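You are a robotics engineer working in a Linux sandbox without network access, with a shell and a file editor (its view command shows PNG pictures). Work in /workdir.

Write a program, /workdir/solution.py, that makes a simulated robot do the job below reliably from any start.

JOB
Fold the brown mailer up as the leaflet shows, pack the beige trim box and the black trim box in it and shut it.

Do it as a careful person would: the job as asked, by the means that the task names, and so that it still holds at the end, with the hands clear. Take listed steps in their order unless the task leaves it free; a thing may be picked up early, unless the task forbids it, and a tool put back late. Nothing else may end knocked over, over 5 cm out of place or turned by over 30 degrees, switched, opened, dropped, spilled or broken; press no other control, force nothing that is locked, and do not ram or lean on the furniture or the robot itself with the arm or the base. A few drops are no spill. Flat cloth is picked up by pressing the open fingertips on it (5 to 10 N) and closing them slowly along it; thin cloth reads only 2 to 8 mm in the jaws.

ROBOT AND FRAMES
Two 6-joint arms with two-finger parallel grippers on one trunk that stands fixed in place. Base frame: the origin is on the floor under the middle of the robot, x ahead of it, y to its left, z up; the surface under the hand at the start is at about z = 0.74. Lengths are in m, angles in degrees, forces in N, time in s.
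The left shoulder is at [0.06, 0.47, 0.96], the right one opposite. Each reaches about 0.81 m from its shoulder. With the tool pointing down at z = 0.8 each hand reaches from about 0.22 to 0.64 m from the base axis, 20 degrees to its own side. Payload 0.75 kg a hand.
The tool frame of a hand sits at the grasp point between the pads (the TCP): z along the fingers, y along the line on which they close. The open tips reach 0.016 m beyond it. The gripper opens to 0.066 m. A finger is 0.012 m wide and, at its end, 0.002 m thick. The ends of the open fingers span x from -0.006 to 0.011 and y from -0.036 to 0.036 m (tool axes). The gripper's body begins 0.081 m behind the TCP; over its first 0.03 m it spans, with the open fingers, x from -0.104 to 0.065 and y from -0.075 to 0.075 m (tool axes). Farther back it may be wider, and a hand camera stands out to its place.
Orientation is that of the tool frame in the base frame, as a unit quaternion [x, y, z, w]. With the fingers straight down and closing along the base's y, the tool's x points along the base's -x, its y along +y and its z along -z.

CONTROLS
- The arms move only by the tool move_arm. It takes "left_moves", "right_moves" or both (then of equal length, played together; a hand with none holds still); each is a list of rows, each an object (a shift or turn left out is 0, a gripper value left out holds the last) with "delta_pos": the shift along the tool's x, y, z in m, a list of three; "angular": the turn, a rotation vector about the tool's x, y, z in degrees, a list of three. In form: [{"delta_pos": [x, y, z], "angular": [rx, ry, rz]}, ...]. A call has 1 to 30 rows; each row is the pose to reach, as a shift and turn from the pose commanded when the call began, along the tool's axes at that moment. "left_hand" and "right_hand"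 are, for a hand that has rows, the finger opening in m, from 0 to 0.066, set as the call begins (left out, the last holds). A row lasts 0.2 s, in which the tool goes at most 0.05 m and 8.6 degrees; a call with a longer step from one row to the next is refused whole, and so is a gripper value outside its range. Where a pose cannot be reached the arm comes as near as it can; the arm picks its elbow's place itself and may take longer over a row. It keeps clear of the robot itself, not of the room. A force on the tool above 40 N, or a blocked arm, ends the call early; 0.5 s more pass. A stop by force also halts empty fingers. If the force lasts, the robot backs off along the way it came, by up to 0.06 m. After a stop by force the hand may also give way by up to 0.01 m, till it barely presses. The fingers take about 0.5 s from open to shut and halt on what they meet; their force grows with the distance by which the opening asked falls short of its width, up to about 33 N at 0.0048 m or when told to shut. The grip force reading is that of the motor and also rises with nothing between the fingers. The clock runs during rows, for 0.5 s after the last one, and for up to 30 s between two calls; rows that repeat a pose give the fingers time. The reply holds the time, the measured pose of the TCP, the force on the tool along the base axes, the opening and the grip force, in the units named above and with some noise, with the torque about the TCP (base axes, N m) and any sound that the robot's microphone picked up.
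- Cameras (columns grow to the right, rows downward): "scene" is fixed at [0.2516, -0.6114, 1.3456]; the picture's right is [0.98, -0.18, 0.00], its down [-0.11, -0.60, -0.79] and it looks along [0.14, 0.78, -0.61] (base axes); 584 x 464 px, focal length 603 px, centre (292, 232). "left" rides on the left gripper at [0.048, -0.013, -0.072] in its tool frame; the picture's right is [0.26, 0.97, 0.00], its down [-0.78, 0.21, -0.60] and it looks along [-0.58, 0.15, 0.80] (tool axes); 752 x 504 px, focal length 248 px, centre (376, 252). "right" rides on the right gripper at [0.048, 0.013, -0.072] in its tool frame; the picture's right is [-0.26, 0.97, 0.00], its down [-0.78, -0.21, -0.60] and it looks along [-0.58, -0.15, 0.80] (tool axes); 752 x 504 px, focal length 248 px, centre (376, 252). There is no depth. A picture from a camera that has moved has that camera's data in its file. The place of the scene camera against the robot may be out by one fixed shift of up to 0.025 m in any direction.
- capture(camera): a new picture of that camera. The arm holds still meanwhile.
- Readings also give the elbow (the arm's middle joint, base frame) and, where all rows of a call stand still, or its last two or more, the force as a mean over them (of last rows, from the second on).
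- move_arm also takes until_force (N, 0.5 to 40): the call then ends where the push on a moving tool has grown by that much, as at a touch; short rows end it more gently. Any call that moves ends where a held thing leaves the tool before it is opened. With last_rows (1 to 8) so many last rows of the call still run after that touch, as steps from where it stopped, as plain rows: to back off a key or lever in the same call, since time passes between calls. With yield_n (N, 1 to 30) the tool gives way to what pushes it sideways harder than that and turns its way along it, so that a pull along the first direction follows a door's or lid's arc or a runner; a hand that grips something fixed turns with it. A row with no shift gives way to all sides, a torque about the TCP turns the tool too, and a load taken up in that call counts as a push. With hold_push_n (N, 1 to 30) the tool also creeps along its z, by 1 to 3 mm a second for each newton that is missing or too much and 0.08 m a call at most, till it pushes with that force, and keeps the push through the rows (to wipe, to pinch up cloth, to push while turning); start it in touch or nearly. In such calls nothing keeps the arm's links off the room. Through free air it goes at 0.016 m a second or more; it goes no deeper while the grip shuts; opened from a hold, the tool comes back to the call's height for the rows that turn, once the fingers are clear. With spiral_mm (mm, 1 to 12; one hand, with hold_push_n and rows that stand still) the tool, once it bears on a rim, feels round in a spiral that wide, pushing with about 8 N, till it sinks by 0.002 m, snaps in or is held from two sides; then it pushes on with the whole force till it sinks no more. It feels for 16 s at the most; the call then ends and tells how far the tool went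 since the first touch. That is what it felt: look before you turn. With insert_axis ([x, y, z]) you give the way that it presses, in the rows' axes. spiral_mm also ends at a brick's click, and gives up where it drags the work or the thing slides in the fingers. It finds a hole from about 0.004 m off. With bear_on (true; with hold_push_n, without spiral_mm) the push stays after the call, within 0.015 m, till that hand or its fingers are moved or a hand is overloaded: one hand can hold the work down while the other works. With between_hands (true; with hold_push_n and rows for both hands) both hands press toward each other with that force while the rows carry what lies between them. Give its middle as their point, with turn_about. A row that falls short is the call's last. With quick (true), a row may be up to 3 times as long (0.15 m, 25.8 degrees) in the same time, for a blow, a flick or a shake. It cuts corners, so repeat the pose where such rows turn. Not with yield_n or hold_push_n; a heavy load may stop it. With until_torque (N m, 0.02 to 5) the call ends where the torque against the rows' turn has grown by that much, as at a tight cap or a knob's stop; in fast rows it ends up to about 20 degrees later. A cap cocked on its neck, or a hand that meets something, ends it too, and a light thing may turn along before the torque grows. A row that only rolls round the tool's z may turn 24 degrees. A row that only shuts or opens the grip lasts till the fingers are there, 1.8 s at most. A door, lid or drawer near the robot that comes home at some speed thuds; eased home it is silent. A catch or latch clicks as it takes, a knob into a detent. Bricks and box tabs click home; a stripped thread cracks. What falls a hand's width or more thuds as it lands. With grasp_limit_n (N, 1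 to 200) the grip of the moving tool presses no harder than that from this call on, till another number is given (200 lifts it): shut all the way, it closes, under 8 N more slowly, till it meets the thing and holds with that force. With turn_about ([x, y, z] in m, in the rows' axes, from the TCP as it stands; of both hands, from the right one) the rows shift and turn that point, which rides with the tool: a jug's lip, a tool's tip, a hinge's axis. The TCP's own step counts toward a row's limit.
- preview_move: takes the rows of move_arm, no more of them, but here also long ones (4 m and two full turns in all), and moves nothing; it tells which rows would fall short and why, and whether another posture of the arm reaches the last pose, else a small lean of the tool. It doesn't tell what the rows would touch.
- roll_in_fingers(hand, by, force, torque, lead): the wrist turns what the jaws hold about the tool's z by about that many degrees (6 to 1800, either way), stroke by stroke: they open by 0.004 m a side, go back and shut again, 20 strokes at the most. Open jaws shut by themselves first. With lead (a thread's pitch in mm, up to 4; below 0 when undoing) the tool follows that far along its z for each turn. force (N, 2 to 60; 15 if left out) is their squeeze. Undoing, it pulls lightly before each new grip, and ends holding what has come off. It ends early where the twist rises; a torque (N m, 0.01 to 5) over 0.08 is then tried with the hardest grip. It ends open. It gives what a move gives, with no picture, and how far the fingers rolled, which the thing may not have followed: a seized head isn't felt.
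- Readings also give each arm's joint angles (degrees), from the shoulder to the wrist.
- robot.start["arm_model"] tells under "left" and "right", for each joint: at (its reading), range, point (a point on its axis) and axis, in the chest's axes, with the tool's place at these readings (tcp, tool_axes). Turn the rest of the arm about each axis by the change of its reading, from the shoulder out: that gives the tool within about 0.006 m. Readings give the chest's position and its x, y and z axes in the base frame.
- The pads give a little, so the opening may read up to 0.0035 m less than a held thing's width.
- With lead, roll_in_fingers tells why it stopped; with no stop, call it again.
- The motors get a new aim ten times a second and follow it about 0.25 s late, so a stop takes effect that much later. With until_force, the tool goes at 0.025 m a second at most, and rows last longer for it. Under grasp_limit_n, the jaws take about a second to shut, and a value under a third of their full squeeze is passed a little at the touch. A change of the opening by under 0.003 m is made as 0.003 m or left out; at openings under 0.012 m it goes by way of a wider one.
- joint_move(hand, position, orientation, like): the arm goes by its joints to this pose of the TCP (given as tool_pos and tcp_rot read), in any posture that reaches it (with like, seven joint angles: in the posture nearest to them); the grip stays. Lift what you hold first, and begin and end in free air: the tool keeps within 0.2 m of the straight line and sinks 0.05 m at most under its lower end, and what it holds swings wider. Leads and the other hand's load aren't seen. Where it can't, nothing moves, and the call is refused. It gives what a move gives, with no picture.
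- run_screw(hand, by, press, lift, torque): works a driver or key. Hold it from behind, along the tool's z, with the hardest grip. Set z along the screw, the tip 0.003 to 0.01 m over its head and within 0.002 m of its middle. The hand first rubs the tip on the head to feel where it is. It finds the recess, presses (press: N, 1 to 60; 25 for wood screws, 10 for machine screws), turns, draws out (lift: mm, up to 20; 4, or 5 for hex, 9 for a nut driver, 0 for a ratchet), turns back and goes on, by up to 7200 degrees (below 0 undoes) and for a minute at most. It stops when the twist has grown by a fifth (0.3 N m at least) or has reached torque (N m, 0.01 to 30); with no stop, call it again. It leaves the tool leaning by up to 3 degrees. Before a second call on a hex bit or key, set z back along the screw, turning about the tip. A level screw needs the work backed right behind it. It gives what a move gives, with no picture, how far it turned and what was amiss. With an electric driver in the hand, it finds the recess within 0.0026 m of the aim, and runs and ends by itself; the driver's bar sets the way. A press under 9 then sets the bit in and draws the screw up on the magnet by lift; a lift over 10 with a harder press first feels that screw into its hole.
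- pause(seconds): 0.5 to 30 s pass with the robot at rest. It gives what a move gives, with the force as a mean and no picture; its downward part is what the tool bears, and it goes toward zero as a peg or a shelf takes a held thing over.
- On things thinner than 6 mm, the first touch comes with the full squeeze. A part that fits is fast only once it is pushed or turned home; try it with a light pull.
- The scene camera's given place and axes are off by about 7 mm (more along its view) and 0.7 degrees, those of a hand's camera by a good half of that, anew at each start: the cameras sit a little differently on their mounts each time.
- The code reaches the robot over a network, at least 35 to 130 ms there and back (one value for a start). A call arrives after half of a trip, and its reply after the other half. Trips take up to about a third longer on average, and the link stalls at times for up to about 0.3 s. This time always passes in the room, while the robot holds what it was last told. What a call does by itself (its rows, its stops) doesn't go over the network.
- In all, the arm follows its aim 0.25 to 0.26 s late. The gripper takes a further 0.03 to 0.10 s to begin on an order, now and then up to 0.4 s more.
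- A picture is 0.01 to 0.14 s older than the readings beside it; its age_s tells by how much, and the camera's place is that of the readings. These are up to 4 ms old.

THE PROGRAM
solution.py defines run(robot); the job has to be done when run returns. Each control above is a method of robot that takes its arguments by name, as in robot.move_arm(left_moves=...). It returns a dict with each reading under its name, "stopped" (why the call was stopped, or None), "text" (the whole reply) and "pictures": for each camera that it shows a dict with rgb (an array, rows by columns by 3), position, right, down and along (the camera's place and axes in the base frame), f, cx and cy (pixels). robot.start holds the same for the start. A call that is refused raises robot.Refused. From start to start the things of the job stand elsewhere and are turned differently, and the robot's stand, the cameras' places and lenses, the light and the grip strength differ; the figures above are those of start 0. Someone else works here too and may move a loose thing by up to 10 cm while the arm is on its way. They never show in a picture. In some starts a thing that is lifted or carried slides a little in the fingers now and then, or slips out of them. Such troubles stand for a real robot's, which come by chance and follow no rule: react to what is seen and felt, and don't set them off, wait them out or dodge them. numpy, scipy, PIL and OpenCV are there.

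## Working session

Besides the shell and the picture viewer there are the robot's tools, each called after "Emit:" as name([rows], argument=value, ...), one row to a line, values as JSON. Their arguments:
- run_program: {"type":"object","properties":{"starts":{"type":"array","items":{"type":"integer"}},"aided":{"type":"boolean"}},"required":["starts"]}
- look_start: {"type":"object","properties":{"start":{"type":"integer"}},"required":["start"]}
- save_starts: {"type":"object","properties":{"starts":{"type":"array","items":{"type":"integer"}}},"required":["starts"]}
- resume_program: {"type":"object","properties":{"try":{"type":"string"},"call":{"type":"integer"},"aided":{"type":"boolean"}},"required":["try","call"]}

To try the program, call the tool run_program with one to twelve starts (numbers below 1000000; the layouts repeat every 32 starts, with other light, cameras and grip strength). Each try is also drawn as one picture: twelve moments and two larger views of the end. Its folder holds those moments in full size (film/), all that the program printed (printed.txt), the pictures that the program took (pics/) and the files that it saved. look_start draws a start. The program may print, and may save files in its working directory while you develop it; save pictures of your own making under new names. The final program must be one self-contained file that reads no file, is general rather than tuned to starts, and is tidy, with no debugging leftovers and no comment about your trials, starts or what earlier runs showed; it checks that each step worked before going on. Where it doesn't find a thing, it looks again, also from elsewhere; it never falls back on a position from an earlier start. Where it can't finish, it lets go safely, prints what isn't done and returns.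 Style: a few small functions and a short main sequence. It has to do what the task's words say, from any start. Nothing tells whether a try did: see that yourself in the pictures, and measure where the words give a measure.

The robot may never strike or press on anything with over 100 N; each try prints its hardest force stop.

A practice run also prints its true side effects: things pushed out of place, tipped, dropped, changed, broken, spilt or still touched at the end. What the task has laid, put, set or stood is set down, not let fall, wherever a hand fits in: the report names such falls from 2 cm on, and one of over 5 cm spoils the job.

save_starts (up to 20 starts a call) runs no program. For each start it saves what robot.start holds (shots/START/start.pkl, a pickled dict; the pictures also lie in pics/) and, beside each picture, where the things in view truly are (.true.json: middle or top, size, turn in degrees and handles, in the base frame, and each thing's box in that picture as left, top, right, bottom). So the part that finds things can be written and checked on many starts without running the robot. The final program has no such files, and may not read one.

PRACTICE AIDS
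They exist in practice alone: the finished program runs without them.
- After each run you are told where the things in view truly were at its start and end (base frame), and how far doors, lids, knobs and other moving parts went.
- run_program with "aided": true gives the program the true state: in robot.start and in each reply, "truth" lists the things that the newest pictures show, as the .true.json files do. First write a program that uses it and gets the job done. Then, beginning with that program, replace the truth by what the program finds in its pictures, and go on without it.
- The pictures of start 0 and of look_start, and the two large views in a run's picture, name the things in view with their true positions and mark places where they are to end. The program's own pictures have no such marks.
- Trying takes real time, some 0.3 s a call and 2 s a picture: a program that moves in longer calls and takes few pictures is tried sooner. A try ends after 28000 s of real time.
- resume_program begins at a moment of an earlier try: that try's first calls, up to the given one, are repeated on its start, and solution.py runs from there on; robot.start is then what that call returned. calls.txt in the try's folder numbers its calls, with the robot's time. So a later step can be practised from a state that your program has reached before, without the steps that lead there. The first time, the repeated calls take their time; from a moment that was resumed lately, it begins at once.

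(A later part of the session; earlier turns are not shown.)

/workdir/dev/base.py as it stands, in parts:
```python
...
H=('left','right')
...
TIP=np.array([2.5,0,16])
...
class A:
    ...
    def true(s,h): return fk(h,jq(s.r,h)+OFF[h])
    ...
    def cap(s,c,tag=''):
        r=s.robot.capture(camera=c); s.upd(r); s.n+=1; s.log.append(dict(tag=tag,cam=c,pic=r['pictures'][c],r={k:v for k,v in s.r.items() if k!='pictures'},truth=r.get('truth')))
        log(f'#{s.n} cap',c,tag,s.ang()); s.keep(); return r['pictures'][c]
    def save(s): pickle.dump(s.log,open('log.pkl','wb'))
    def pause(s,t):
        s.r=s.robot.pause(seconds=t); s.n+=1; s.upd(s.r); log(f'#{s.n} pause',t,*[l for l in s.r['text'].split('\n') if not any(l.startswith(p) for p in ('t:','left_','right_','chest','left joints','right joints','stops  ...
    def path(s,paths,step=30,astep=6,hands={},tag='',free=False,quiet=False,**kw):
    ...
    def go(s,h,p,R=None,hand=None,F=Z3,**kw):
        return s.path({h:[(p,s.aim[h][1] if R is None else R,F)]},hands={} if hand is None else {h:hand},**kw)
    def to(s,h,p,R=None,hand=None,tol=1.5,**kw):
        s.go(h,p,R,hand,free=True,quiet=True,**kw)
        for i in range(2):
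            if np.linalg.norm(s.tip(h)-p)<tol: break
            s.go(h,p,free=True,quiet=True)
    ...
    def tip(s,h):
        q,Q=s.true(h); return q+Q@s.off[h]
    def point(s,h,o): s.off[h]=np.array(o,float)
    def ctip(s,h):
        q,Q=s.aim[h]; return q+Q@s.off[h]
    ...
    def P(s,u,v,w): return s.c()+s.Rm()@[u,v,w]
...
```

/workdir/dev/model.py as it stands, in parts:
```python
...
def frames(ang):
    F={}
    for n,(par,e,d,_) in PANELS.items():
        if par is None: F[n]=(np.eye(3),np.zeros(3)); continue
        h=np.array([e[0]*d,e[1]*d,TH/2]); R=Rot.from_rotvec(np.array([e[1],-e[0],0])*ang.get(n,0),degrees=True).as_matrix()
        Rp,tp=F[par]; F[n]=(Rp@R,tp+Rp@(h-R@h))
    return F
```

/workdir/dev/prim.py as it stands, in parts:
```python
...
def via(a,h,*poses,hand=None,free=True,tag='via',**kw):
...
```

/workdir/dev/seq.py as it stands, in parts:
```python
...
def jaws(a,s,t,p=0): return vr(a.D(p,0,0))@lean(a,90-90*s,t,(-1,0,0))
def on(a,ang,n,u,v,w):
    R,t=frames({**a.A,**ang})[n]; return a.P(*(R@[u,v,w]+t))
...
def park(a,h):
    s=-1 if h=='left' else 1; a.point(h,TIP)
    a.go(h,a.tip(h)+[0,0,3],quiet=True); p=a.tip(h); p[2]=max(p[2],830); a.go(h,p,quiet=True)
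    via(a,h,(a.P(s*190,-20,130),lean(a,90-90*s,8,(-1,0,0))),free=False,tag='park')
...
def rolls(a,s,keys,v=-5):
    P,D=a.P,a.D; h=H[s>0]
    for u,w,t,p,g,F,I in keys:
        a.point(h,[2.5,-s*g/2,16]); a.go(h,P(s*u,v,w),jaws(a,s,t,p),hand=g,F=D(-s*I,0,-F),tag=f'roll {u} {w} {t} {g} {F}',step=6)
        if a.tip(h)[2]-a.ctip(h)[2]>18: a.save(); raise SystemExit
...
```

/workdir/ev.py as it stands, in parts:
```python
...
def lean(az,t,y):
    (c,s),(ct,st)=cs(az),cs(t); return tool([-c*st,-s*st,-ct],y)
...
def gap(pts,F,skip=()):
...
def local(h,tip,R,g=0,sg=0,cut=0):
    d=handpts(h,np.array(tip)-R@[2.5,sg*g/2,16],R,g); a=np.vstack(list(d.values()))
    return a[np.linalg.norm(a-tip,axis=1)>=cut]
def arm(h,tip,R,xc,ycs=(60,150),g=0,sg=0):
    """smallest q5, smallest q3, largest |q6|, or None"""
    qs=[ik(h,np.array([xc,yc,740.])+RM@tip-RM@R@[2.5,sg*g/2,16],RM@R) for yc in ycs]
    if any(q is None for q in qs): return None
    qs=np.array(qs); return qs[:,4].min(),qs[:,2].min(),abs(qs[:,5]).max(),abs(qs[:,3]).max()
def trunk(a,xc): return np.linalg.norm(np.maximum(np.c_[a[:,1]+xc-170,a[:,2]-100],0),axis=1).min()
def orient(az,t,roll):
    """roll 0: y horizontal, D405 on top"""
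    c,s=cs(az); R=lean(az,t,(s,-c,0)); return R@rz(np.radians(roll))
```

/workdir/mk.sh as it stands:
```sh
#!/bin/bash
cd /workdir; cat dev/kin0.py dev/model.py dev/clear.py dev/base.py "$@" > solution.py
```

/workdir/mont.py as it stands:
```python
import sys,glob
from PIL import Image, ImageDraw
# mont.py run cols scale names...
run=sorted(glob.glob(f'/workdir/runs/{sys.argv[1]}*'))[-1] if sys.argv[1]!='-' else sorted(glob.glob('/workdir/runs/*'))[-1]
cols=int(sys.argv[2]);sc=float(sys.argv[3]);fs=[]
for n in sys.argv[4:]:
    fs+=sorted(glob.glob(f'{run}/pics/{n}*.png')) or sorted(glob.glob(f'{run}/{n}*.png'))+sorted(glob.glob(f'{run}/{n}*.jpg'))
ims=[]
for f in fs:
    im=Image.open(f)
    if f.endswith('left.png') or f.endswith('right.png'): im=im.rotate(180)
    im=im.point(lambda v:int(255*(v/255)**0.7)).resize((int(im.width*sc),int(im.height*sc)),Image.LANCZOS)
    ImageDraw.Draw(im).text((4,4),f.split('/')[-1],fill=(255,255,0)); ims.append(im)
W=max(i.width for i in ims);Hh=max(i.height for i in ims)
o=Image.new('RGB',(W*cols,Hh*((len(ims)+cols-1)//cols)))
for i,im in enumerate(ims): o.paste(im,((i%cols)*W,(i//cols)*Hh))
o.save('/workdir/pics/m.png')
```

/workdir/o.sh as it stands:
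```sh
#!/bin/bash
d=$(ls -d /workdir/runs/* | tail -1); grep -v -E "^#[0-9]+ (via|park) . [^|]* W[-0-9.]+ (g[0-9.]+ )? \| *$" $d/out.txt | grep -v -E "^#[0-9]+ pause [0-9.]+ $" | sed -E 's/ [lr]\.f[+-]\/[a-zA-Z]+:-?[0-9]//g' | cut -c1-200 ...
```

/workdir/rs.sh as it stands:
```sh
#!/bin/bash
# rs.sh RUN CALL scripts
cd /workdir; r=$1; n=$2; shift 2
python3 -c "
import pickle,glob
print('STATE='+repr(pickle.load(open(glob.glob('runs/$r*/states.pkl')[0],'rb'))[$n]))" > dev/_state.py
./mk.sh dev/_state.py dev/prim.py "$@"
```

Emit:
resume_program(try="061_start18", call=324, aided=true)

```text
start 18: the program ran to its end; ended at 692 s after 44 calls; force stops 0; side effects: ml box left side is still touched; ml box left inner is still touched; picture: runs/064_start18/film.png
truly, at the start (base frame, m): brown mailer middle [0.35, 0.003, 0.741], turned -99.0 degrees; trim box middle [0.355, -0.294, 0.75], turned -82.0 degrees; brown mailer inside top [0.354, 0.003, 0.743], turned -99.0 degrees; trim box middle [0.471, -0.305, 0.75], turned 148.0 degrees; brown mailer front wall middle [0.265, 0.017, 0.741], turned to 0.0 degrees (shut 90.0, open 0.0); brown mailer back wall middle [0.434, -0.01, 0.741], turned to -0.0 degrees (shut 90.0, open 0.0); brown mailer left outer wall middle [0.368, 0.122, 0.741], turned to -0.0 degrees (shut 90.0, open 0.0); brown mailer right outer wall middle [0.331, -0.115, 0.741], turned to -0.0 degrees (shut 90.0, open 0.0); brown mailer left front ear middle [0.283, 0.124, 0.741], turned to -0.0 degrees (shut 90.0, open 0.0); brown mailer left back ear middle [0.449, 0.098, 0.741], turned to 0.0 degrees (shut 90.0, open 0.0); brown mailer right front ear middle [0.25, -0.091, 0.741], turned to -0.0 degrees (shut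 90.0, open 0.0); brown mailer right back ear middle [0.416, -0.117, 0.741], turned to 0.0 degrees (shut 90.0, open 0.0); brown mailer left wall top middle [0.373, 0.156, 0.741], turned to 0.0 degrees (shut 90.0, open 0.0); brown mailer right wall top middle [0.326, -0.15, 0.741], turned to 0.0 degrees (shut 90.0, open 0.0); brown mailer lid middle [0.517, -0.023, 0.741], turned to -0.0 degrees (shut 90.0, open 0.0); brown mailer left inner wall middle [0.379, 0.19, 0.741], turned to 0.0 degrees (shut 90.0, open 0.0)
truly, at the end (base frame, m): brown mailer middle [0.349, 0.102, 0.742], turned -89.0 degrees; trim box middle [0.355, -0.294, 0.75], turned -82.0 degrees; brown mailer inside top [0.353, 0.102, 0.743], turned -89.0 degrees; trim box middle [0.471, -0.305, 0.75], turned 148.0 degrees; brown mailer left wall top middle [0.348, 0.187, 0.805], turned to 80.1 degrees (shut 90.0, open 0.0); brown mailer left inner wall middle [0.348, 0.184, 0.775], turned to 100.2 degrees (shut 90.0, open 0.0); brown mailer left outer wall middle [0.348, 0.19, 0.773], turned to 89.7 degrees (shut 90.0, open 0.0); brown mailer left front ear middle [0.316, 0.186, 0.773], turned to 89.5 degrees (shut 90.0, open 0.0); brown mailer right inner wall middle [0.351, 0.0, 0.813], turned to 39.1 degrees (shut 90.0, open 0.0); brown mailer left back ear middle [0.379, 0.187, 0.773], turned to 89.5 degrees (shut 90.0, open 0.0); brown mailer right lid wing middle [0.411, 0.002, 0.857], turned to -1.4 degrees (shut 90.0, open 0.0); brown mailer right wall top middle [0.351, -0.027, 0.793], turned to 57.6 degrees (shut 90.0, open 0.0); brown mailer right front ear middle [0.319, 0.014, 0.773], turned to 84.2 degrees (shut 90.0, open 0.0); brown mailer right back ear middle [0.382, 0.015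, 0.773], turned to 84.0 degrees (shut 90.0, open 0.0); brown mailer right outer wall middle [0.351, -0.007, 0.766], turned to 49.4 degrees (shut 90.0, open 0.0); brown mailer left lid wing middle [0.408, 0.203, 0.857], turned to -0.3 degrees (shut 90.0, open 0.0)
truly, parts that move: brown mailer front wall turns from 90 (shut) to 0 (open) degrees: 0 at the start, 0 to 88.7 on the way, 87.6 at the end; brown mailer back wall turns from 90 (shut) to 0 (open) degrees: -0 at the start, -0 to 90.4 on the way, 87.3 at the end; brown mailer left outer wall turns from 90 (shut) to 0 (open) degrees: -0 at the start, -0 to 90.4 on the way, 89.7 at the end; brown mailer right outer wall turns from 90 (shut) to 0 (open) degrees: -0 at the start, -0 to 90.4 on the way, 49.4 at the end; brown mailer left front ear turns from 90 (shut) to 0 (open) degrees: -0 at the start, -0 to 90 on the way, 89.5 at the end; brown mailer left back ear turns from 90 (shut) to 0 (open) degrees: 0 at the start, 0 to 90.1 on the way, 89.5 at the end; brown mailer right front ear turns from 90 (shut) to 0 (open) degrees: -0 at the start, -0 to 90 on the way, 84.2 at the end; brown mailer right back ear turns from 90 (shut) to 0 (open) degrees: 0 at the start, 0 to 90 on the way, 84 at the end
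```

```bash
cd /workdir; ./o.sh 70 | tail -n +5
```

```text
#335 in r (200 -6 19) e(3 -1 -5) F(1 -0 -5) W0.8 g30.6 outerR=4 topR=3 innerR=19 |
#336 grip r (186 -7 30) e(1 -3 -3) F(-2 2 1) W-0.1 g8.6 outerR=8 topR=5 innerR=22 M=357,101,742/-88 |
#337 pause 0.5 outerR=3 topR=9 innerR=33 M=356,100,742/-89
#338 lift r (138 -7 102) e(19 10 -8) F(18 -8 1) W4.6 g4.6 front=85 outerR=28 fearR=73 bearR=70 topR=31 innerR=27 M=362,104,753/-86 t8 | 
#339 pause 1 front=86 outerR=55 fearR=84 bearR=84 topR=12 innerR=14 M=358,106,746/-88 t3
#340 ease r (158 -7 82) e(1 -2 -7) F(-8 7 -5) W-0.5 g2.2 front=88 outerR=36 fearR=81 bearR=81 topR=11 innerR=15 M=358,106,744/-88 t2 |
#341 off r (176 -6 109) e(0 -2 -6) F(-7 6 -4) W-0.7 g20.2 outerR=24 M=357,106,742/-88 | 
#342 via r (216 -8 107) e(1 -3 -3) F(-4 6 -4) W-0.4 g20.2 M=357,106,741/-88 | 
#343 raise r (106 -9 60) e(-0 3 5) F(6 -3 6) W2.3 g0.0 front=87 outerR=75 fearR=87 bearR=87 topR=12 innerR=16 M=360,113,741/-86 |
#344 roll 100 54 62 26 0 r (98 -7 52) e(-1 -5 -2) F(6 -5 4) W-0.4 g25.9 outerR=90 fearR=90 bearR=90 M=359,112,741/-87 |
#345 roll 97 52 64 52 0 r (100 -8 45) e(3 -3 -7) F(-4 6 -6) W1.2 g51.8 topR=14 |
#346 roll 90 50 64 52 0 r (90 -8 49) e(0 -3 -1) F(6 -5 4) W1.0 g51.9 topR=18 innerR=21 |
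#347 roll 90 36 64 52 1 r (89 -7 36) e(-1 -2 -0) F(7 -4 7) W1.8 g52.7 topR=26 innerR=30 |
#348 roll 90 25 65 52 2 r (89 -7 26) e(-1 -2 0) F(9 -4 9) W1.6 g53.4 topR=41 innerR=36 |
#349 roll 90 36 67 40 3 r (88 -7 34) e(-2 -2 -2) F(-3 5 0) W1.4 g41.2 topR=47 innerR=30 |
#350 roll 89 43 69 30 6 r (89 -6 41) e(-0 -2 -2) F(-0 3 9) W1.3 g31.5 topR=48 innerR=26 |
#351 roll 89 41 70 30 16 r (91 -8 32) e(2 -2 -9) F(5 -1 17) W2.1 g32.8 outerR=86 topR=90 innerR=25 | 
#352 roll 89 39 70 30 28 r (91 -7 32) e(2 -2 -7) F(5 -1 30) W4.1 g34.9  | 
#353 roll 89 45 57 22 24 r (89 -7 39) e(0 -2 -6) F(-2 3 18) W1.4 g26.6 outerR=87 topR=87 innerR=40 | 
#354 roll 89 50 43 15 22 r (88 -7 44) e(-1 -2 -6) F(-2 3 14) W0.5 g19.8 outerR=88 topR=96 innerR=44 | 
#355 roll 89 51 28 15 20 r (90 -6 44) e(1 -2 -7) F(2 1 14) W0.8 g16.7 front=88 topR=99 innerR=55 M=358,112,741/-87 | 
#356 roll 89 48 14 15 18 r (90 -8 38) e(1 -3 -10) F(0 1 13) W-0.1 g17.0 innerR=62 | 
#357 roll 89 44 3 12 16 r (88 -10 37) e(-1 -5 -7) F(4 -3 16) W-0.7 g17.4  | l.rail/r.rail:18
#358 pinch r (82 -10 37) e(-3 -5 -5) F(3 -3 14) W-1.0 g17.9  | l.rail/r.rail:14
#359 wipe r (80 -7 23) e(-5 -2 1) F(4 -2 18) W-0.8 g22.8 topR=98 | l.rail/r.rail:12
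#360 pause 0.5 innerR=63
#361 open r (79 -7 25) e(-3 -2 1) F(5 -3 -2) W-0.8 g22.7 topR=96 innerR=65 M=358,111,743/-87 t1 | l.rail/r.rail:11
#362 rise r (77 -8 41) e(-1 -4 -11) F(-12 4 -8) W-1.0 g21.6 topR=95 innerR=67 M=358,106,751/-87 t6 | l.rail/r.rail:11
#363 pinch r (80 -7 26) e(-0 -11 -26) F(-9 2 -0) W-2.1 g21.6 innerR=68 M=351,101,743/-88 t1 | l.rail/r.rail:12
#364 pause 1 topR=93 innerR=70
#365 open r (83 -2 50) e(-2 -0 -4) F(-12 3 -3) W-0.4 g30.5 outerR=88 topR=84 innerR=55 M=349,101,741/-89 | l.rail/r.rail:17
#366 rise r (88 -3 94) e(2 2 -6) F(-2 0 -6) W0.5 g30.2 outerR=50 fearR=84 bearR=84 topR=58 innerR=39 M=349,102,742/-89 | 
#367 cap right  
#368 cap scene  
```

```bash
cd /workdir; cat > dev/r.py <<'EOF'
def run(robot):
    a=A(robot); P,D=a.P,a.D; h='right'; o='left'; s=1; v=-5
    rolls(a,s,((89,41,70,0,30,8,3),(89,43,57,2,26,5,3),(89,42,43,5,22,3,2)),v)
    a.go(o,P(-85,v,48),hand=20,tag='rel'); a.go(o,P(-85,v,100),tag='rel'); park(a,o)
    rolls(a,s,((89,38,28,12,24,2,1),(89,32,14,20,28,1,0),(89,22,3,25,34,0,0)),v)
    a.point(h,TIP); a.go(h,P(83,v,22),jaws(a,s,0,25),hand=0,grasp_limit_n=15,tag='pinch'); a.pause(1)
    a.go(h,P(85,v,22),hand=0,grasp_limit_n=33,tag='pinch'); a.pause(1)
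    a.go(h,P(s*83,v,24),hand=15,tag='open'); a.go(h,P(s*83,v,52),tag='rise')
    a.go(h,P(s*85,v,52),hand=0,grasp_limit_n=12,F=[0,0,-12],tag='pinch'); a.pause(1)
    a.go(h,P(s*85,v,55),hand=30,tag='open'); a.go(h,P(s*85,v,100),tag='rise')
    a.cap(h); a.cap('scene')
    a.save()
EOF
./rs.sh 064 351 dev/seq.py dev/r.py
```

```text
(no output)
```

Emit:
resume_program(try="064_start18", call=351, aided=true)

```text
start 18: the program ran to its end; ended at 699 s after 23 calls; force stops 0; side effects: ml box right side is still touched; ml box right inner is still touched; picture: runs/065_start18/film.png
truly, at the start (base frame, m): brown mailer middle [0.35, 0.003, 0.741], turned -99.0 degrees; trim box middle [0.355, -0.294, 0.75], turned -82.0 degrees; brown mailer inside top [0.354, 0.003, 0.743], turned -99.0 degrees; trim box middle [0.471, -0.305, 0.75], turned 148.0 degrees; brown mailer front wall middle [0.265, 0.017, 0.741], turned to 0.0 degrees (shut 90.0, open 0.0); brown mailer back wall middle [0.434, -0.01, 0.741], turned to -0.0 degrees (shut 90.0, open 0.0); brown mailer left outer wall middle [0.368, 0.122, 0.741], turned to -0.0 degrees (shut 90.0, open 0.0); brown mailer right outer wall middle [0.331, -0.115, 0.741], turned to -0.0 degrees (shut 90.0, open 0.0); brown mailer left front ear middle [0.283, 0.124, 0.741], turned to -0.0 degrees (shut 90.0, open 0.0); brown mailer left back ear middle [0.449, 0.098, 0.741], turned to 0.0 degrees (shut 90.0, open 0.0); brown mailer right front ear middle [0.25, -0.091, 0.741], turned to -0.0 degrees (shut 90.0, open 0.0); brown mailer right back ear middle [0.416, -0.117, 0.741], turned to 0.0 degrees (shut 90.0, open 0.0); brown mailer left wall top middle [0.373, 0.156, 0.741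], turned to 0.0 degrees (shut 90.0, open 0.0); brown mailer right wall top middle [0.326, -0.15, 0.741], turned to 0.0 degrees (shut 90.0, open 0.0); brown mailer lid middle [0.517, -0.023, 0.741], turned to -0.0 degrees (shut 90.0, open 0.0); brown mailer left inner wall middle [0.379, 0.19, 0.741], turned to 0.0 degrees (shut 90.0, open 0.0)
truly, at the end (base frame, m): brown mailer middle [0.357, 0.069, 0.768], turned -82.0 degrees; trim box middle [0.355, -0.294, 0.75], turned -82.0 degrees; brown mailer inside top [0.361, 0.07, 0.769], turned -82.0 degrees; trim box middle [0.471, -0.305, 0.75], turned 148.0 degrees; brown mailer right wall top middle [0.367, 0.003, 0.856], turned to 70.6 degrees (shut 90.0, open 0.0); brown mailer right inner wall middle [0.364, 0.022, 0.83], turned to 64.5 degrees (shut 90.0, open 0.0); brown mailer right outer wall middle [0.368, -0.008, 0.825], turned to 85.7 degrees (shut 90.0, open 0.0); brown mailer right front ear middle [0.337, -0.007, 0.823], turned to 89.0 degrees (shut 90.0, open 0.0); brown mailer right back ear middle [0.399, 0.002, 0.823], turned to 89.0 degrees (shut 90.0, open 0.0); brown mailer right lid wing middle [0.425, 0.017, 0.908], turned to -1.4 degrees (shut 90.0, open 0.0); brown mailer front wall middle [0.301, 0.07, 0.798], turned to 87.7 degrees (shut 90.0, open 0.0); brown mailer back wall middle [0.41, 0.086, 0.798], turned to 87.6 degrees (shut 90.0, open 0.0); brown mailer lid middle [0.41, 0.111, 0.878], turned to -0.3 degrees (shut 90.0, open 0.0); brown mailer left lid wing middle [0.397, 0.206, 0.848], turned to -0.3 degrees (shut 90.0, open 0.0); brown mailer left wall top middle [0.342, 0.168, 0.803], turned to 80.0 degrees (shut 90.0, open 0.0); brown mailer left inner wall middle [0.344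, 0.156, 0.775], turned to 100.2 degrees (shut 90.0, open 0.0)
truly, parts that move: brown mailer front wall turns from 90 (shut) to 0 (open) degrees: 0 at the start, 0 to 88.7 on the way, 87.7 at the end; brown mailer back wall turns from 90 (shut) to 0 (open) degrees: -0 at the start, -0 to 90.4 on the way, 87.6 at the end; brown mailer left outer wall turns from 90 (shut) to 0 (open) degrees: -0 at the start, -0 to 90.4 on the way, 89.7 at the end; brown mailer right outer wall turns from 90 (shut) to 0 (open) degrees: -0 at the start, -0 to 90.4 on the way, 85.7 at the end; brown mailer left front ear turns from 90 (shut) to 0 (open) degrees: -0 at the start, -0 to 90 on the way, 89.5 at the end; brown mailer left back ear turns from 90 (shut) to 0 (open) degrees: 0 at the start, 0 to 90.1 on the way, 89.5 at the end; brown mailer right front ear turns from 90 (shut) to 0 (open) degrees: -0 at the start, -0 to 90 on the way, 89 at the end; brown mailer right back ear turns from 90 (shut) to 0 (open) degrees: 0 at the start, 0 to 90 on the way, 89 at the end
```

```bash
cd /workdir; ./o.sh 70
```

```text
#352 roll 89 41 70 30 8 r (91 -6 34) e(2 -1 -7) F(4 0 4) W1.7 g31.9 front=87 back=87 outerL=90 outerR=86 fearL=90 bearL=90 fearR=89 bearR=89 topL=80 topR=90 innerL=100 innerR=24 wingR=-1 M=359,112,741
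#353 roll 89 43 57 26 5 r (89 -8 38) e(-0 -3 -5) F(1 -0 -0) W1.6 g26.7 outerR=90 topR=94 |
#354 roll 89 42 43 22 3 r (88 -7 41) e(-1 -2 -1) F(4 -2 2) W1.3 g23.2 topR=99 innerR=29 |
#355 rel l (-78 -2 52) e(5 3 4) F(6 3 -4) W-1.4 g20.0 M=359,114,742/-87 t1 |
#356 rel l (-83 -2 105) e(2 3 5) F(0 -0 -5) W-1.8 g20.0 M=359,114,741/-87 |
#359 park l (-190 -15 133) e(-1 5 3) F(4 5 -2) W-2.2 g20.0 innerR=27 M=359,115,741/-87 |
#360 roll 89 38 28 24 2 r (92 -6 41) e(-0 0 3) F(9 -5 6) W0.8 g23.0 innerR=36 M=359,118,741/-86 |
#361 roll 89 32 14 28 1 r (91 -4 34) e(-0 2 2) F(6 -3 5) W0.4 g28.7 innerR=43 M=360,120,741/-86 |
#362 roll 89 22 3 34 0 r (91 -2 25) e(-0 4 3) F(10 -4 4) W0.7 g34.2 innerR=49 M=361,122,741/-86 |
#363 pinch r (81 -3 24) e(-0 3 2) F(10 -5 3) W0.4 g22.2 outerR=89 topR=98 innerR=64 M=362,120,742/-86 |
#365 pinch r (81 -5 24) e(-4 2 2) F(-10 5 -1) W-0.6 g19.9 topR=89 innerR=75 M=362,120,742/-85 |
#366 pause 1 topR=86 innerR=79 M=362,120,741/-85
#367 open r (81 -4 27) e(-2 2 3) F(11 -6 3) W-0.3 g18.5 topR=85 innerR=82 M=363,120,742/-85 t1 |
#368 rise r (80 -3 47) e(-1 0 -5) F(-9 4 -5) W-0.3 g16.0 topR=78 innerR=92 M=361,117,754/-85 t7 |
#369 pinch r (83 -4 29) e(8 -5 -23) F(-1 1 2) W-0.1 g15.8 M=357,107,743/-86 t1 | 
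#370 pause 1 innerR=93 M=356,107,743/-86 t1
#371 open r (73 -4 48) e(2 2 -7) F(-11 6 -4) W0.4 g29.9 outerR=88 innerR=73 M=356,93,751/-84 t6 |
#372 rise r (62 -7 94) e(1 -1 -6) F(-7 4 -4) W-0.3 g30.0 outerR=86 topR=71 innerR=66 M=357,69,769/-81 t18 | 
#373 cap right  M=357,69,768/-82 t18
#374 cap scene  innerR=65
```

```bash
cd /workdir; cat > t11.py <<'EOF'
from ev import *
ang=dict(front=88,back=88,outerL=90,fearL=90,bearL=90,topL=80,innerL=100,outerR=90,fearR=90,bearR=90,topR=90,innerR=25)
F=frames(ang)
def vr(v): return Rot.from_rotvec(v,degrees=True).as_matrix()
def jaws(s,t,p=0): return vr([p,0,0])@lean(90-90*s,t,(-1,0,0))
for s,o,h in ((1,'left','right'),(-1,'right','left')):
  other=np.vstack([local(h,np.array([s*85,-5,w]),jaws(s,t,25),20) for t,w in ((-6,22),(0,52))])
  T=cKDTree(other); out=[]
  for u in (10,25,40):
   for v in (-10,10):
    for az in range(-70,71,14):
     for t in (10,18,26):
      for roll in range(0,360,30):
        A=90+90*s+az; R=orient(A,t,roll); tip=np.array([-s*u,v,3.])
        k=arm(o,tip,R,360,(70,140))
        if k is None or k[0]<18 or k[2]>160 or k[1]<25: continue
        a=local(o,tip,R,cut=0); g=gap(a,F,('base',))[0]
        if g<7: continue
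        d=T.query(a[::3])[0].min(); tr=trunk(a,360)
        out.append((min(g,d-8,tr-20),u,v,A,t,roll,round(g),round(d),round(tr),np.round(k)))
  out.sort(key=lambda x:-x[0]); print(o); [print(x[1:]) for x in out[:8]]
  print([x[1:] for x in out if x[1]==10][:3])
EOF
time python3 t11.py
```

```text
left
(25, -10, 236, 10, 150, 9, 1, 51, array([ 28.,  99., 132.,   6.]))
(25, -10, 194, 10, 90, 8, 1, 66, array([ 30.,  98., 131.,  10.]))
(10, 10, 236, 18, 180, 8, 1, 60, array([ 19., 100., 154.,  14.]))
(25, 10, 250, 18, 180, 9, 1, 49, array([ 21., 101., 129.,  24.]))
(10, -10, 236, 10, 150, 9, 1, 51, array([ 30.,  95., 130.,   6.]))
(25, 10, 250, 18, 150, 12, 1, 48, array([ 21., 101.,  99.,  24.]))
(10, -10, 222, 10, 150, 8, 1, 54, array([ 29.,  96., 150.,   2.]))
(25, -10, 208, 10, 120, 9, 1, 61, array([ 28.,  99., 142.,   6.]))
[(10, 10, 236, 18, 180, 8, 1, 60, array([ 19., 100., 154.,  14.])), (10, -10, 236, 10, 150, 9, 1, 51, array([ 30.,  95., 130.,   6.])), (10, -10, 222, 10, 150, 8, 1, 54, array([ 29.,  96., 150.,   2.]))]
right
[]
real	0m8.461s
user	0m8.465s
sys	0m0.128s
```

```bash
cd /workdir; cat > dev/r.py <<'EOF'
def run(robot):
    a=A(robot); P,D=a.P,a.D; h='right'; o='left'; s=1; v=-5
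    a.go(o,P(-85,v,48),hand=20,tag='rel'); a.go(o,P(-85,v,62),jaws(a,-1,20,15),tag='rel'); a.go(o,P(-85,v,58),hand=0,grasp_limit_n=10,F=[0,0,-12],tag='hold')
    rolls(a,s,((89,41,70,0,30,8,3),(89,43,57,2,26,5,3),(89,42,43,5,22,3,2),(89,38,28,12,24,2,1),(89,32,14,20,28,1,0),(89,17,-2,25,38,0,0)),v)
    a.point(h,TIP); a.go(h,P(80,v,17),jaws(a,s,-3,25),hand=0,grasp_limit_n=20,tag='pinch'); a.pause(1)
    for t in (1,5,9,13):
        a.point(h,[2.5,-s*a.r[h+'_opening']*500,16]); a.go(h,P(89.5,v,17),jaws(a,s,t,25),tag=f'roll {t}'); a.pause(.5)
    a.go(h,P(89.5,v,17),jaws(a,s,0,25),tag=f'roll 0'); a.pause(.5)
    a.point(h,TIP);a.go(h,P(s*83,v,24),hand=20,tag='open'); a.go(h,P(s*83,v,52),tag='rise')
    a.go(h,P(s*85,v,52),hand=0,grasp_limit_n=12,F=[0,0,-12],tag='pinch'); a.pause(1)
    a.go(h,P(s*85,v,55),hand=30,tag='open'); a.go(h,P(s*85,v,100),tag='rise')
    a.cap(h); a.cap('scene')
    a.save()
EOF
./rs.sh 064 351 dev/seq.py dev/r.py
```

```text
(no output)
```

Emit:
resume_program(try="064_start18", call=351, aided=true)

```text
start 18: the program ran to its end; ended at 705 s after 29 calls; force stops 0; side effects: ml box left side is still touched; ml box left inner is still touched; picture: runs/066_start18/film.png
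truly, at the start (base frame, m): brown mailer middle [0.35, 0.003, 0.741], turned -99.0 degrees; trim box middle [0.355, -0.294, 0.75], turned -82.0 degrees; brown mailer inside top [0.354, 0.003, 0.743], turned -99.0 degrees; trim box middle [0.471, -0.305, 0.75], turned 148.0 degrees; brown mailer front wall middle [0.265, 0.017, 0.741], turned to 0.0 degrees (shut 90.0, open 0.0); brown mailer back wall middle [0.434, -0.01, 0.741], turned to -0.0 degrees (shut 90.0, open 0.0); brown mailer left outer wall middle [0.368, 0.122, 0.741], turned to -0.0 degrees (shut 90.0, open 0.0); brown mailer right outer wall middle [0.331, -0.115, 0.741], turned to -0.0 degrees (shut 90.0, open 0.0); brown mailer left front ear middle [0.283, 0.124, 0.741], turned to -0.0 degrees (shut 90.0, open 0.0); brown mailer left back ear middle [0.449, 0.098, 0.741], turned to 0.0 degrees (shut 90.0, open 0.0); brown mailer right front ear middle [0.25, -0.091, 0.741], turned to -0.0 degrees (shut 90.0, open 0.0); brown mailer right back ear middle [0.416, -0.117, 0.741], turned to 0.0 degrees (shut 90.0, open 0.0); brown mailer left wall top middle [0.373, 0.156, 0.741], turned to 0.0 degrees (shut 90.0, open 0.0); brown mailer right wall top middle [0.326, -0.15, 0.741], turned to 0.0 degrees (shut 90.0, open 0.0); brown mailer lid middle [0.517, -0.023, 0.741], turned to -0.0 degrees (shut 90.0, open 0.0); brown mailer left inner wall middle [0.379, 0.19, 0.741], turned to 0.0 degrees (shut 90.0, open 0.0)
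truly, at the end (base frame, m): brown mailer middle [0.354, 0.108, 0.742], turned -86.0 degrees; trim box middle [0.355, -0.294, 0.75], turned -82.0 degrees; brown mailer inside top [0.358, 0.109, 0.743], turned -86.0 degrees; trim box middle [0.471, -0.305, 0.75], turned 148.0 degrees; brown mailer left wall top middle [0.347, 0.194, 0.805], turned to 80.5 degrees (shut 90.0, open 0.0); brown mailer left inner wall middle [0.347, 0.19, 0.775], turned to 99.8 degrees (shut 90.0, open 0.0); brown mailer left outer wall middle [0.347, 0.197, 0.773], turned to 89.7 degrees (shut 90.0, open 0.0); brown mailer right wall top middle [0.36, 0.024, 0.806], turned to 80.3 degrees (shut 90.0, open 0.0); brown mailer left front ear middle [0.316, 0.191, 0.772], turned to 89.5 degrees (shut 90.0, open 0.0); brown mailer left back ear middle [0.378, 0.196, 0.772], turned to 89.5 degrees (shut 90.0, open 0.0); brown mailer right lid wing middle [0.419, 0.014, 0.858], turned to -1.3 degrees (shut 90.0, open 0.0); brown mailer right inner wall middle [0.36, 0.027, 0.775], turned to 98.9 degrees (shut 90.0, open 0.0); brown mailer left lid wing middle [0.403, 0.213, 0.857], turned to -0.3 degrees (shut 90.0, open 0.0); brown mailer right outer wall middle [0.361, 0.02, 0.774], turned to 89.6 degrees (shut 90.0, open 0.0); brown mailer right front ear middle [0.33, 0.021, 0.773], turned to 89.5 degrees (shut 90.0, open 0.0); brown mailer right back ear middle [0.391, 0.026, 0.773], turned to 89.5 degrees (shut 90.0, open 0.0)
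truly, parts that move: brown mailer front wall turns from 90 (shut) to 0 (open) degrees: 0 at the start, 0 to 88.8 on the way, 88.8 at the end; brown mailer back wall turns from 90 (shut) to 0 (open) degrees: -0 at the start, -0 to 87.6 on the way, 87.6 at the end; brown mailer left outer wall turns from 90 (shut) to 0 (open) degrees: -0 at the start, -0 to 90.4 on the way, 89.7 at the end; brown mailer right outer wall turns from 90 (shut) to 0 (open) degrees: -0 at the start, -0 to 90.3 on the way, 89.6 at the end; brown mailer left front ear turns from 90 (shut) to 0 (open) degrees: -0 at the start, -0 to 90 on the way, 89.5 at the end; brown mailer left back ear turns from 90 (shut) to 0 (open) degrees: 0 at the start, 0 to 89.5 on the way, 89.5 at the end; brown mailer right front ear turns from 90 (shut) to 0 (open) degrees: -0 at the start, -0 to 89.8 on the way, 89.5 at the end; brown mailer right back ear turns from 90 (shut) to 0 (open) degrees: 0 at the start, 0 to 89.8 on the way, 89.5 at the end
```

```bash
cd /workdir; ./o.sh 70
```

```text
#352 rel l (-80 -2 52) e(5 3 4) F(7 4 -3) W-1.4 g20.0 front=87 back=87 outerL=90 outerR=86 fearL=90 bearL=90 fearR=89 bearR=89 topL=80 topR=90 innerL=100 innerR=25 wingR=-1 M=359,112,741/-87 |
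#353 rel l (-83 -1 66) e(2 4 4) F(5 2 -4) W-1.0 g20.0  | 
#354 hold l (-85 -2 61) e(0 3 3) F(-0 -1 18) W-0.3 g9.8 q(24 15 20)  | 
#355 roll 89 41 70 30 8 r (91 -7 33) e(2 -2 -8) F(3 3 4) W1.7 g32.0  |
#356 roll 89 43 57 26 5 r (89 -8 38) e(0 -2 -5) F(1 0 1) W1.6 g26.7 outerR=89 topR=94 innerR=24 |
#357 roll 89 42 43 22 3 r (88 -7 41) e(-1 -2 -1) F(6 -2 2) W1.3 g23.3 topR=99 innerR=29 |
#358 roll 89 38 28 24 2 r (90 -5 40) e(1 -0 2) F(12 -6 9) W1.3 g23.4 innerR=37 |
#359 roll 89 32 14 28 1 r (91 -3 31) e(1 2 -1) F(8 -4 3) W0.4 g27.2 outerR=90 innerR=49 M=359,113,741/-87 |
#360 roll 89 17 -2 38 0 r (92 -1 18) e(3 4 1) F(11 -5 5) W1.2 g38.4 outerR=89 innerR=51 |
#361 pinch r (80 -2 16) e(0 3 -1) F(-0 1 -0) W0.3 g21.9 topR=86 innerR=79 |
#362 pause 1 outerR=90 topR=72 innerR=108 M=359,114,742/-87
#363 roll 1 r (90 -1 16) e(1 4 -1) F(-12 5 -0) W0.3 g8.6 M=359,114,741/-87 |
#365 roll 5 r (90 -0 15) e(0 5 -2) F(-14 7 0) W0.4 g9.2  |
#367 roll 9 r (89 0 15) e(2 5 -2) F(-15 6 -1) W0.3 g11.2 M=357,112,741/-86 |
#368 pause 0.5 topR=71
#369 roll 13 r (88 0 14) e(2 6 -2) F(-14 8 -0) W0.9 g15.3 topR=70 innerR=109 M=355,108,741/-84 |
#371 roll 0 r (92 -0 16) e(3 3 -1) F(11 -5 3) W0.7 g8.5 topR=80 innerR=100 M=355,108,742/-85 |
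#373 open r (86 -3 17) e(3 2 -7) F(0 1 -5) W0.7 g19.5 innerR=99 | 
#374 rise r (84 -3 46) e(1 2 -6) F(-3 2 -5) W0.4 g19.5  | 
#375 pinch r (85 -6 41) e(0 -2 -11) F(-4 2 10) W-0.5 g8.9 heard: click, click M=354,108,741/-85 | 
#377 open r (87 -5 47) e(2 0 -8) F(-1 1 -4) W-0.1 g29.9 front=89 M=354,108,742/-85 | 
#378 rise r (86 -5 92) e(1 -0 -8) F(-0 0 -6) W-0.1 g29.9  | 
#379 cap right  M=354,108,742/-86
#380 cap scene  
```

```bash
cd /workdir; ls runs/066*/pics; python3 mont.py 066 2 1.0 0; python3 - <<'EOF'
import json
d=json.load(open('shots/18/pics/000_scene.true.json'))
for t in d['things']: print(t)
EOF
```

```text
445_right.json
445_right.png
446_scene.json
446_scene.png
{'name': 'brown mailer', 'centre': [0.35, 0.003, 0.741], 'size': [0.176, 0.108, 0.003], 'yaw': -99.0, 'tilt': 0, 'foot_top_z': [0.74, 0.743], 'box': [290, 262, 368, 351]}
{'name': 'trim box', 'centre': [0.355, -0.294, 0.75], 'size': [0.076, 0.042, 0.02], 'yaw': -82.0, 'tilt': 0, 'foot_top_z': [0.74, 0.76], 'box': [324, 181, 346, 209]}
{'name': 'brown mailer inside', 'top': [0.354, 0.003, 0.743], 'size': [0.132, 0.081], 'yaw': -99.0}
{'name': 'trim box', 'centre': [0.471, -0.305, 0.75], 'size': [0.076, 0.042, 0.02], 'yaw': 148.0, 'tilt': 0, 'foot_top_z': [0.74, 0.76], 'box': [266, 174, 303, 203]}
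{'name': 'brown mailer front wall', 'centre': [0.265, 0.017, 0.741], 'moves': 'turns', 'axis': [0.15, 0.99, 0.0], 'pivot': [0.296, 0.012, 0.741], 'now': 0.0, 'shut_open': [90.0, 0.0], 'box': [352, 274, 400, 358]}
{'name': 'brown mailer back wall', 'centre': [0.434, -0.01, 0.741], 'moves': 'turns', 'axis': [-0.15, -0.99, 0.0], 'pivot': [0.403, -0.005, 0.741], 'now': -0.0, 'shut_open': [90.0, 0.0], 'box': [255, 257, 313, 335]}
{'name': 'brown mailer left outer wall', 'centre': [0.368, 0.122, 0.741], 'moves': 'turns', 'axis': [0.99, -0.15, 0.0], 'pivot': [0.363, 0.091, 0.741], 'now': -0.0, 'shut_open': [90.0, 0.0], 'box': [279, 336, 352, 385]}
{'name': 'brown mailer right outer wall', 'centre': [0.331, -0.115, 0.741], 'moves': 'turns', 'axis': [-0.99, 0.15, 0.0], 'pivot': [0.336, -0.084, 0.741], 'now': -0.0, 'shut_open': [90.0, 0.0], 'box': [313, 240, 373, 273]}
{'name': 'brown mailer left front ear', 'centre': [0.283, 0.124, 0.741], 'handles': [[0.29, 0.141, 0.741]], 'moves': 'turns', 'axis': [0.99, -0.15, 0.0], 'pivot': [0.277, 0.101, 0.741], 'now': -0.0, 'shut_open': [90.0, 0.0], 'box': [350, 349, 388, 382]}
{'name': 'brown mailer left back ear', 'centre': [0.449, 0.098, 0.741], 'handles': [[0.448, 0.116, 0.741]], 'moves': 'turns', 'axis': [0.99, -0.15, 0.0], 'pivot': [0.448, 0.074, 0.741], 'now': 0.0, 'shut_open': [90.0, 0.0], 'box': [253, 327, 289, 359]}
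{'name': 'brown mailer right front ear', 'centre': [0.25, -0.091, 0.741], 'handles': [[0.251, -0.11, 0.741]], 'moves': 'turns', 'axis': [-0.99, 0.15, 0.0], 'pivot': [0.251, -0.067, 0.741], 'now': -0.0, 'shut_open': [90.0, 0.0], 'box': [369, 257, 399, 281]}
{'name': 'brown mailer right back ear', 'centre': [0.416, -0.117, 0.741], 'handles': [[0.409, -0.134, 0.741]], 'moves': 'turns', 'axis': [-0.99, 0.15, 0.0], 'pivot': [0.422, -0.094, 0.741], 'now': 0.0, 'shut_open': [90.0, 0.0], 'box': [283, 242, 316, 263]}
{'name': 'brown mailer left wall top', 'centre': [0.373, 0.156, 0.741], 'moves': 'turns', 'axis': [0.99, -0.15, 0.0], 'pivot': [0.373, 0.153, 0.741], 'now': 0.0, 'shut_open': [90.0, 0.0], 'box': [281, 368, 344, 387]}
{'name': 'brown mailer right wall top', 'centre': [0.326, -0.15, 0.741], 'moves': 'turns', 'axis': [-0.99, 0.15, 0.0], 'pivot': [0.326, -0.146, 0.741], 'now': 0.0, 'shut_open': [90.0, 0.0], 'box': [322, 238, 371, 250]}
{'name': 'brown mailer lid', 'centre': [0.517, -0.023, 0.741], 'moves': 'turns', 'axis': [-0.15, -0.99, 0.0], 'pivot': [0.465, -0.015, 0.741], 'now': -0.0, 'shut_open': [90.0, 0.0], 'box': [201, 250, 281, 323]}
{'name': 'brown mailer left inner wall', 'centre': [0.379, 0.19, 0.741], 'handles': [[0.382, 0.213, 0.741]], 'moves': 'turns', 'axis': [0.99, -0.15, 0.0], 'pivot': [0.374, 0.16, 0.741], 'now': 0.0, 'shut_open': [90.0, 0.0], 'box': [272, 372, 343, 424]}Traceback (most recent call last):
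  File "/workdir/mont.py", line 14, in <module>
    W=max(i.width for i in ims);Hh=max(i.height for i in ims)
ValueError: max() iterable argument is empty
```

View /workdir/pics/m.png

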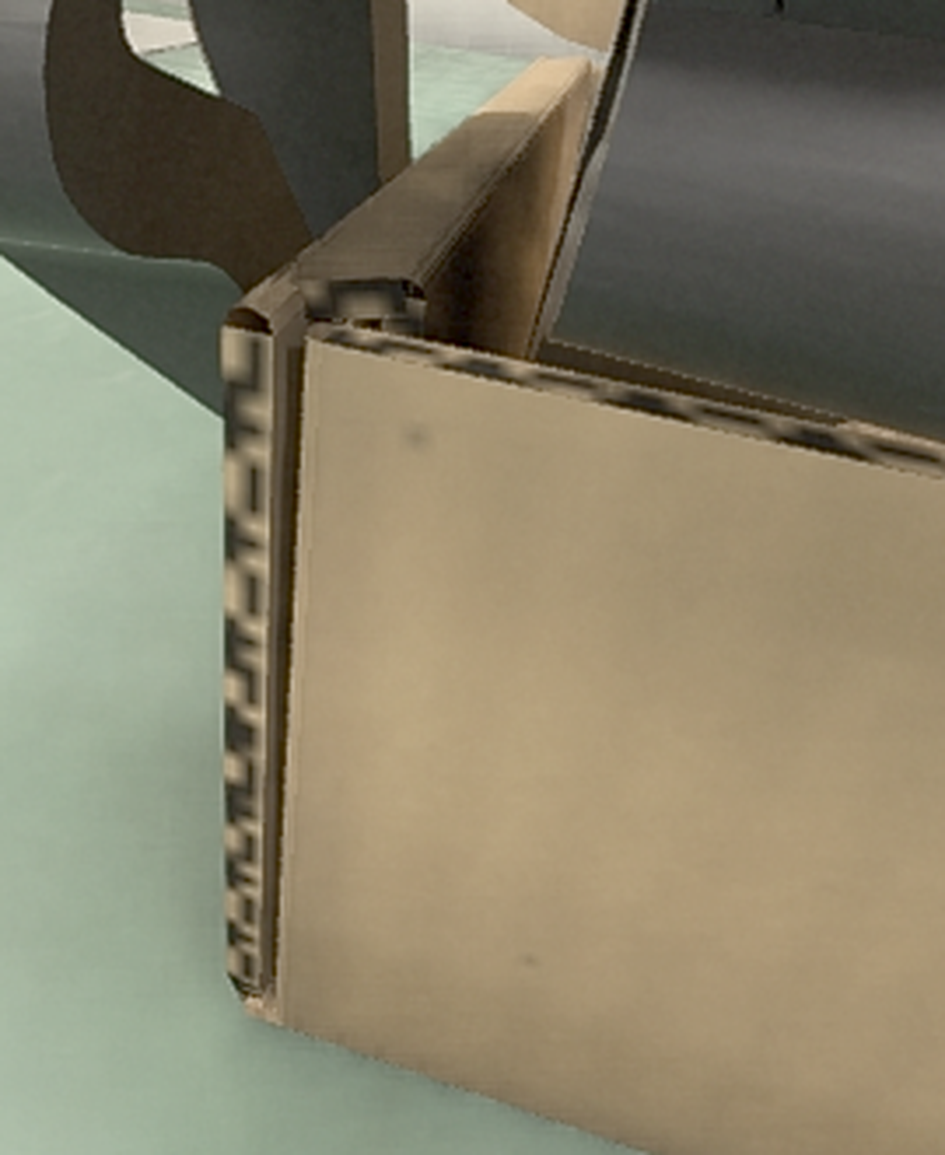

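```bash
cd /workdir; python3 mont.py 066 2 0.9 445 446; python3 -c "
import json
d=json.load(open('shots/18/pics/000_scene.true.json'))
print([ (t['name'],t.get('handles')) for t in d['things'][15:]])
for n in range(32):
  for c in ('scene',):
    d=json.load(open(f'shots/{n}/pics/000_{c}.true.json'))
    for t in d['things']:
      if n==0 and ('tuck' in t['name'] or 'wing' in t['name']): print(t)
"
```

```text
[('brown mailer left inner wall', [[0.382, 0.213, 0.741]])]
{'name': 'brown mailer left lid wing', 'centre': [0.37, 0.289, 0.741], 'handles': [[0.365, 0.314, 0.741]], 'moves': 'turns', 'axis': [0.81, 0.59, 0.0], 'pivot': [0.382, 0.27, 0.741], 'now': 0.0, 'shut_open': [90.0, 0.0], 'box': [242, 177, 272, 204]}
{'name': 'brown mailer tuck flap', 'centre': [0.493, 0.256, 0.741], 'handles': [[0.51, 0.268, 0.741]], 'moves': 'turns', 'axis': [0.59, -0.81, 0.0], 'pivot': [0.471, 0.239, 0.741], 'now': -0.0, 'shut_open': [90.0, 0.0], 'box': [291, 172, 369, 214]}
{'name': 'brown mailer right lid wing', 'centre': [0.488, 0.128, 0.741], 'handles': [[0.51, 0.116, 0.741]], 'moves': 'turns', 'axis': [-0.81, -0.59, 0.0], 'pivot': [0.473, 0.146, 0.741], 'now': 0.0, 'shut_open': [90.0, 0.0], 'box': [315, 217, 372, 248]}
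```

View /workdir/pics/m.png

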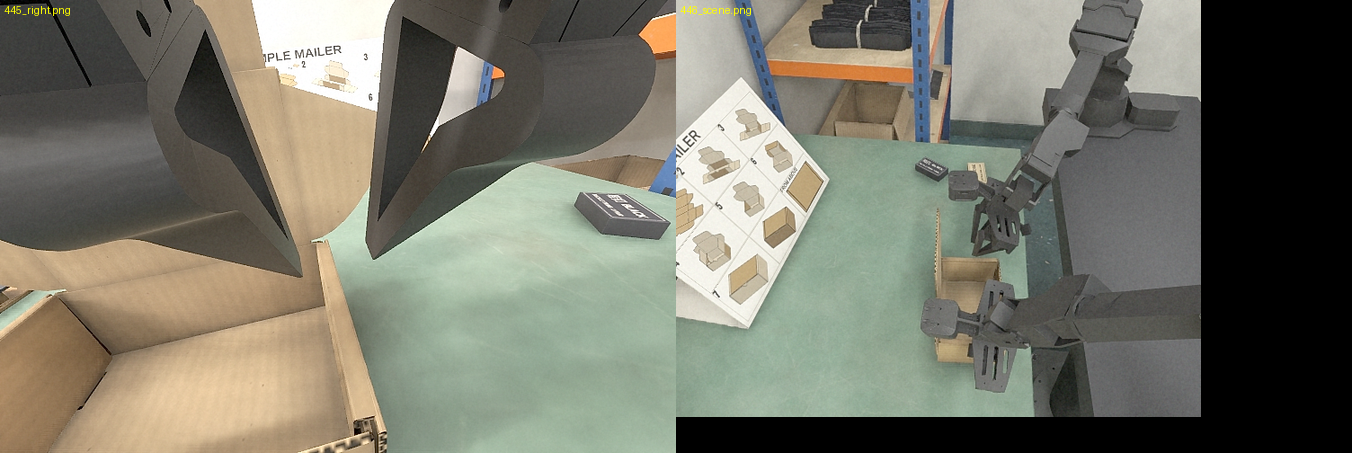

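```bash
cd /workdir; cat >> dev/seq.py <<'EOF'
def unhold(a,o,s):
    a.point(o,TIP); a.go(o,a.tip(o)+[0,0,2],hand=24,quiet=True); a.go(o,a.tip(o)+[0,0,35],quiet=True)
def clamp(a,s,v=-22,t=20,N=20):
    P=a.P; o=H[s>0]; a.point(o,TIP); R=jaws(a,s,t,18)
    via(a,o,(P(s*100,v,110),R),hand=30,free=False); a.to(o,P(s*85,v,72)); a.go(o,P(s*85,v,59),quiet=True)
    a.go(o,P(s*85,v,59),hand=0,grasp_limit_n=12,quiet=True); a.go(o,P(s*85,v,58),F=[0,0,-N],tag='clamp')
def wing(a,s,g=12):
    P,D=a.P,a.D; h=H[s>0]; n='wing'+'LR'[s>0]; R=orient(a,90-90*s,55,0)
    def at(ps,r=38,d=3,l=60): return on(a,{n:ps},n,s*(77+r),117.1+l,-d),R
    a.point(h,[2.5,s*34,16])
    via(a,h,(P(s*200,10,170),R),(P(s*175,75,160),R),at(0,d=22),hand=66,free=False,grasp_limit_n=200)
    a.path({h:[at(k) for k in range(0,136,15)]},step=8,tag='sweep')
    a.point(h,TIP); a.go(h,on(a,{},'lid',s*42,177,g/2),hand=g,tag='pinch'); a.pause(1)
    a.go(h,on(a,{},'lid',s*46,177,24),hand=60,tag='open'); a.go(h,on(a,{},'lid',s*120,215,30),tag='out',step=10); a.pause(2)
    via(a,h,(P(s*190,-10,170),lean(a,90-90*s,15,(-1,0,0))),free=False)
EOF
cat > dev/r.py <<'EOF'
def run(robot):
    a=A(robot); P,D=a.P,a.D
    a.go('left',a.ctip('left'),F=[0,0,-20],tag='more')
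    via(a,'right',(P(170,-20,140),lean(a,0,15,(-1,0,0))),free=False)
    wing(a,1); clamp(a,1); unhold(a,'left',-1); via(a,'left',(P(-170,-20,140),lean(a,180,15,(-1,0,0))),free=False); wing(a,-1,16)
    a.cap('left'); a.cap('scene')
    a.save()
EOF
./rs.sh 066 380 dev/seq.py dev/r.py
```

```text
(no output)
```

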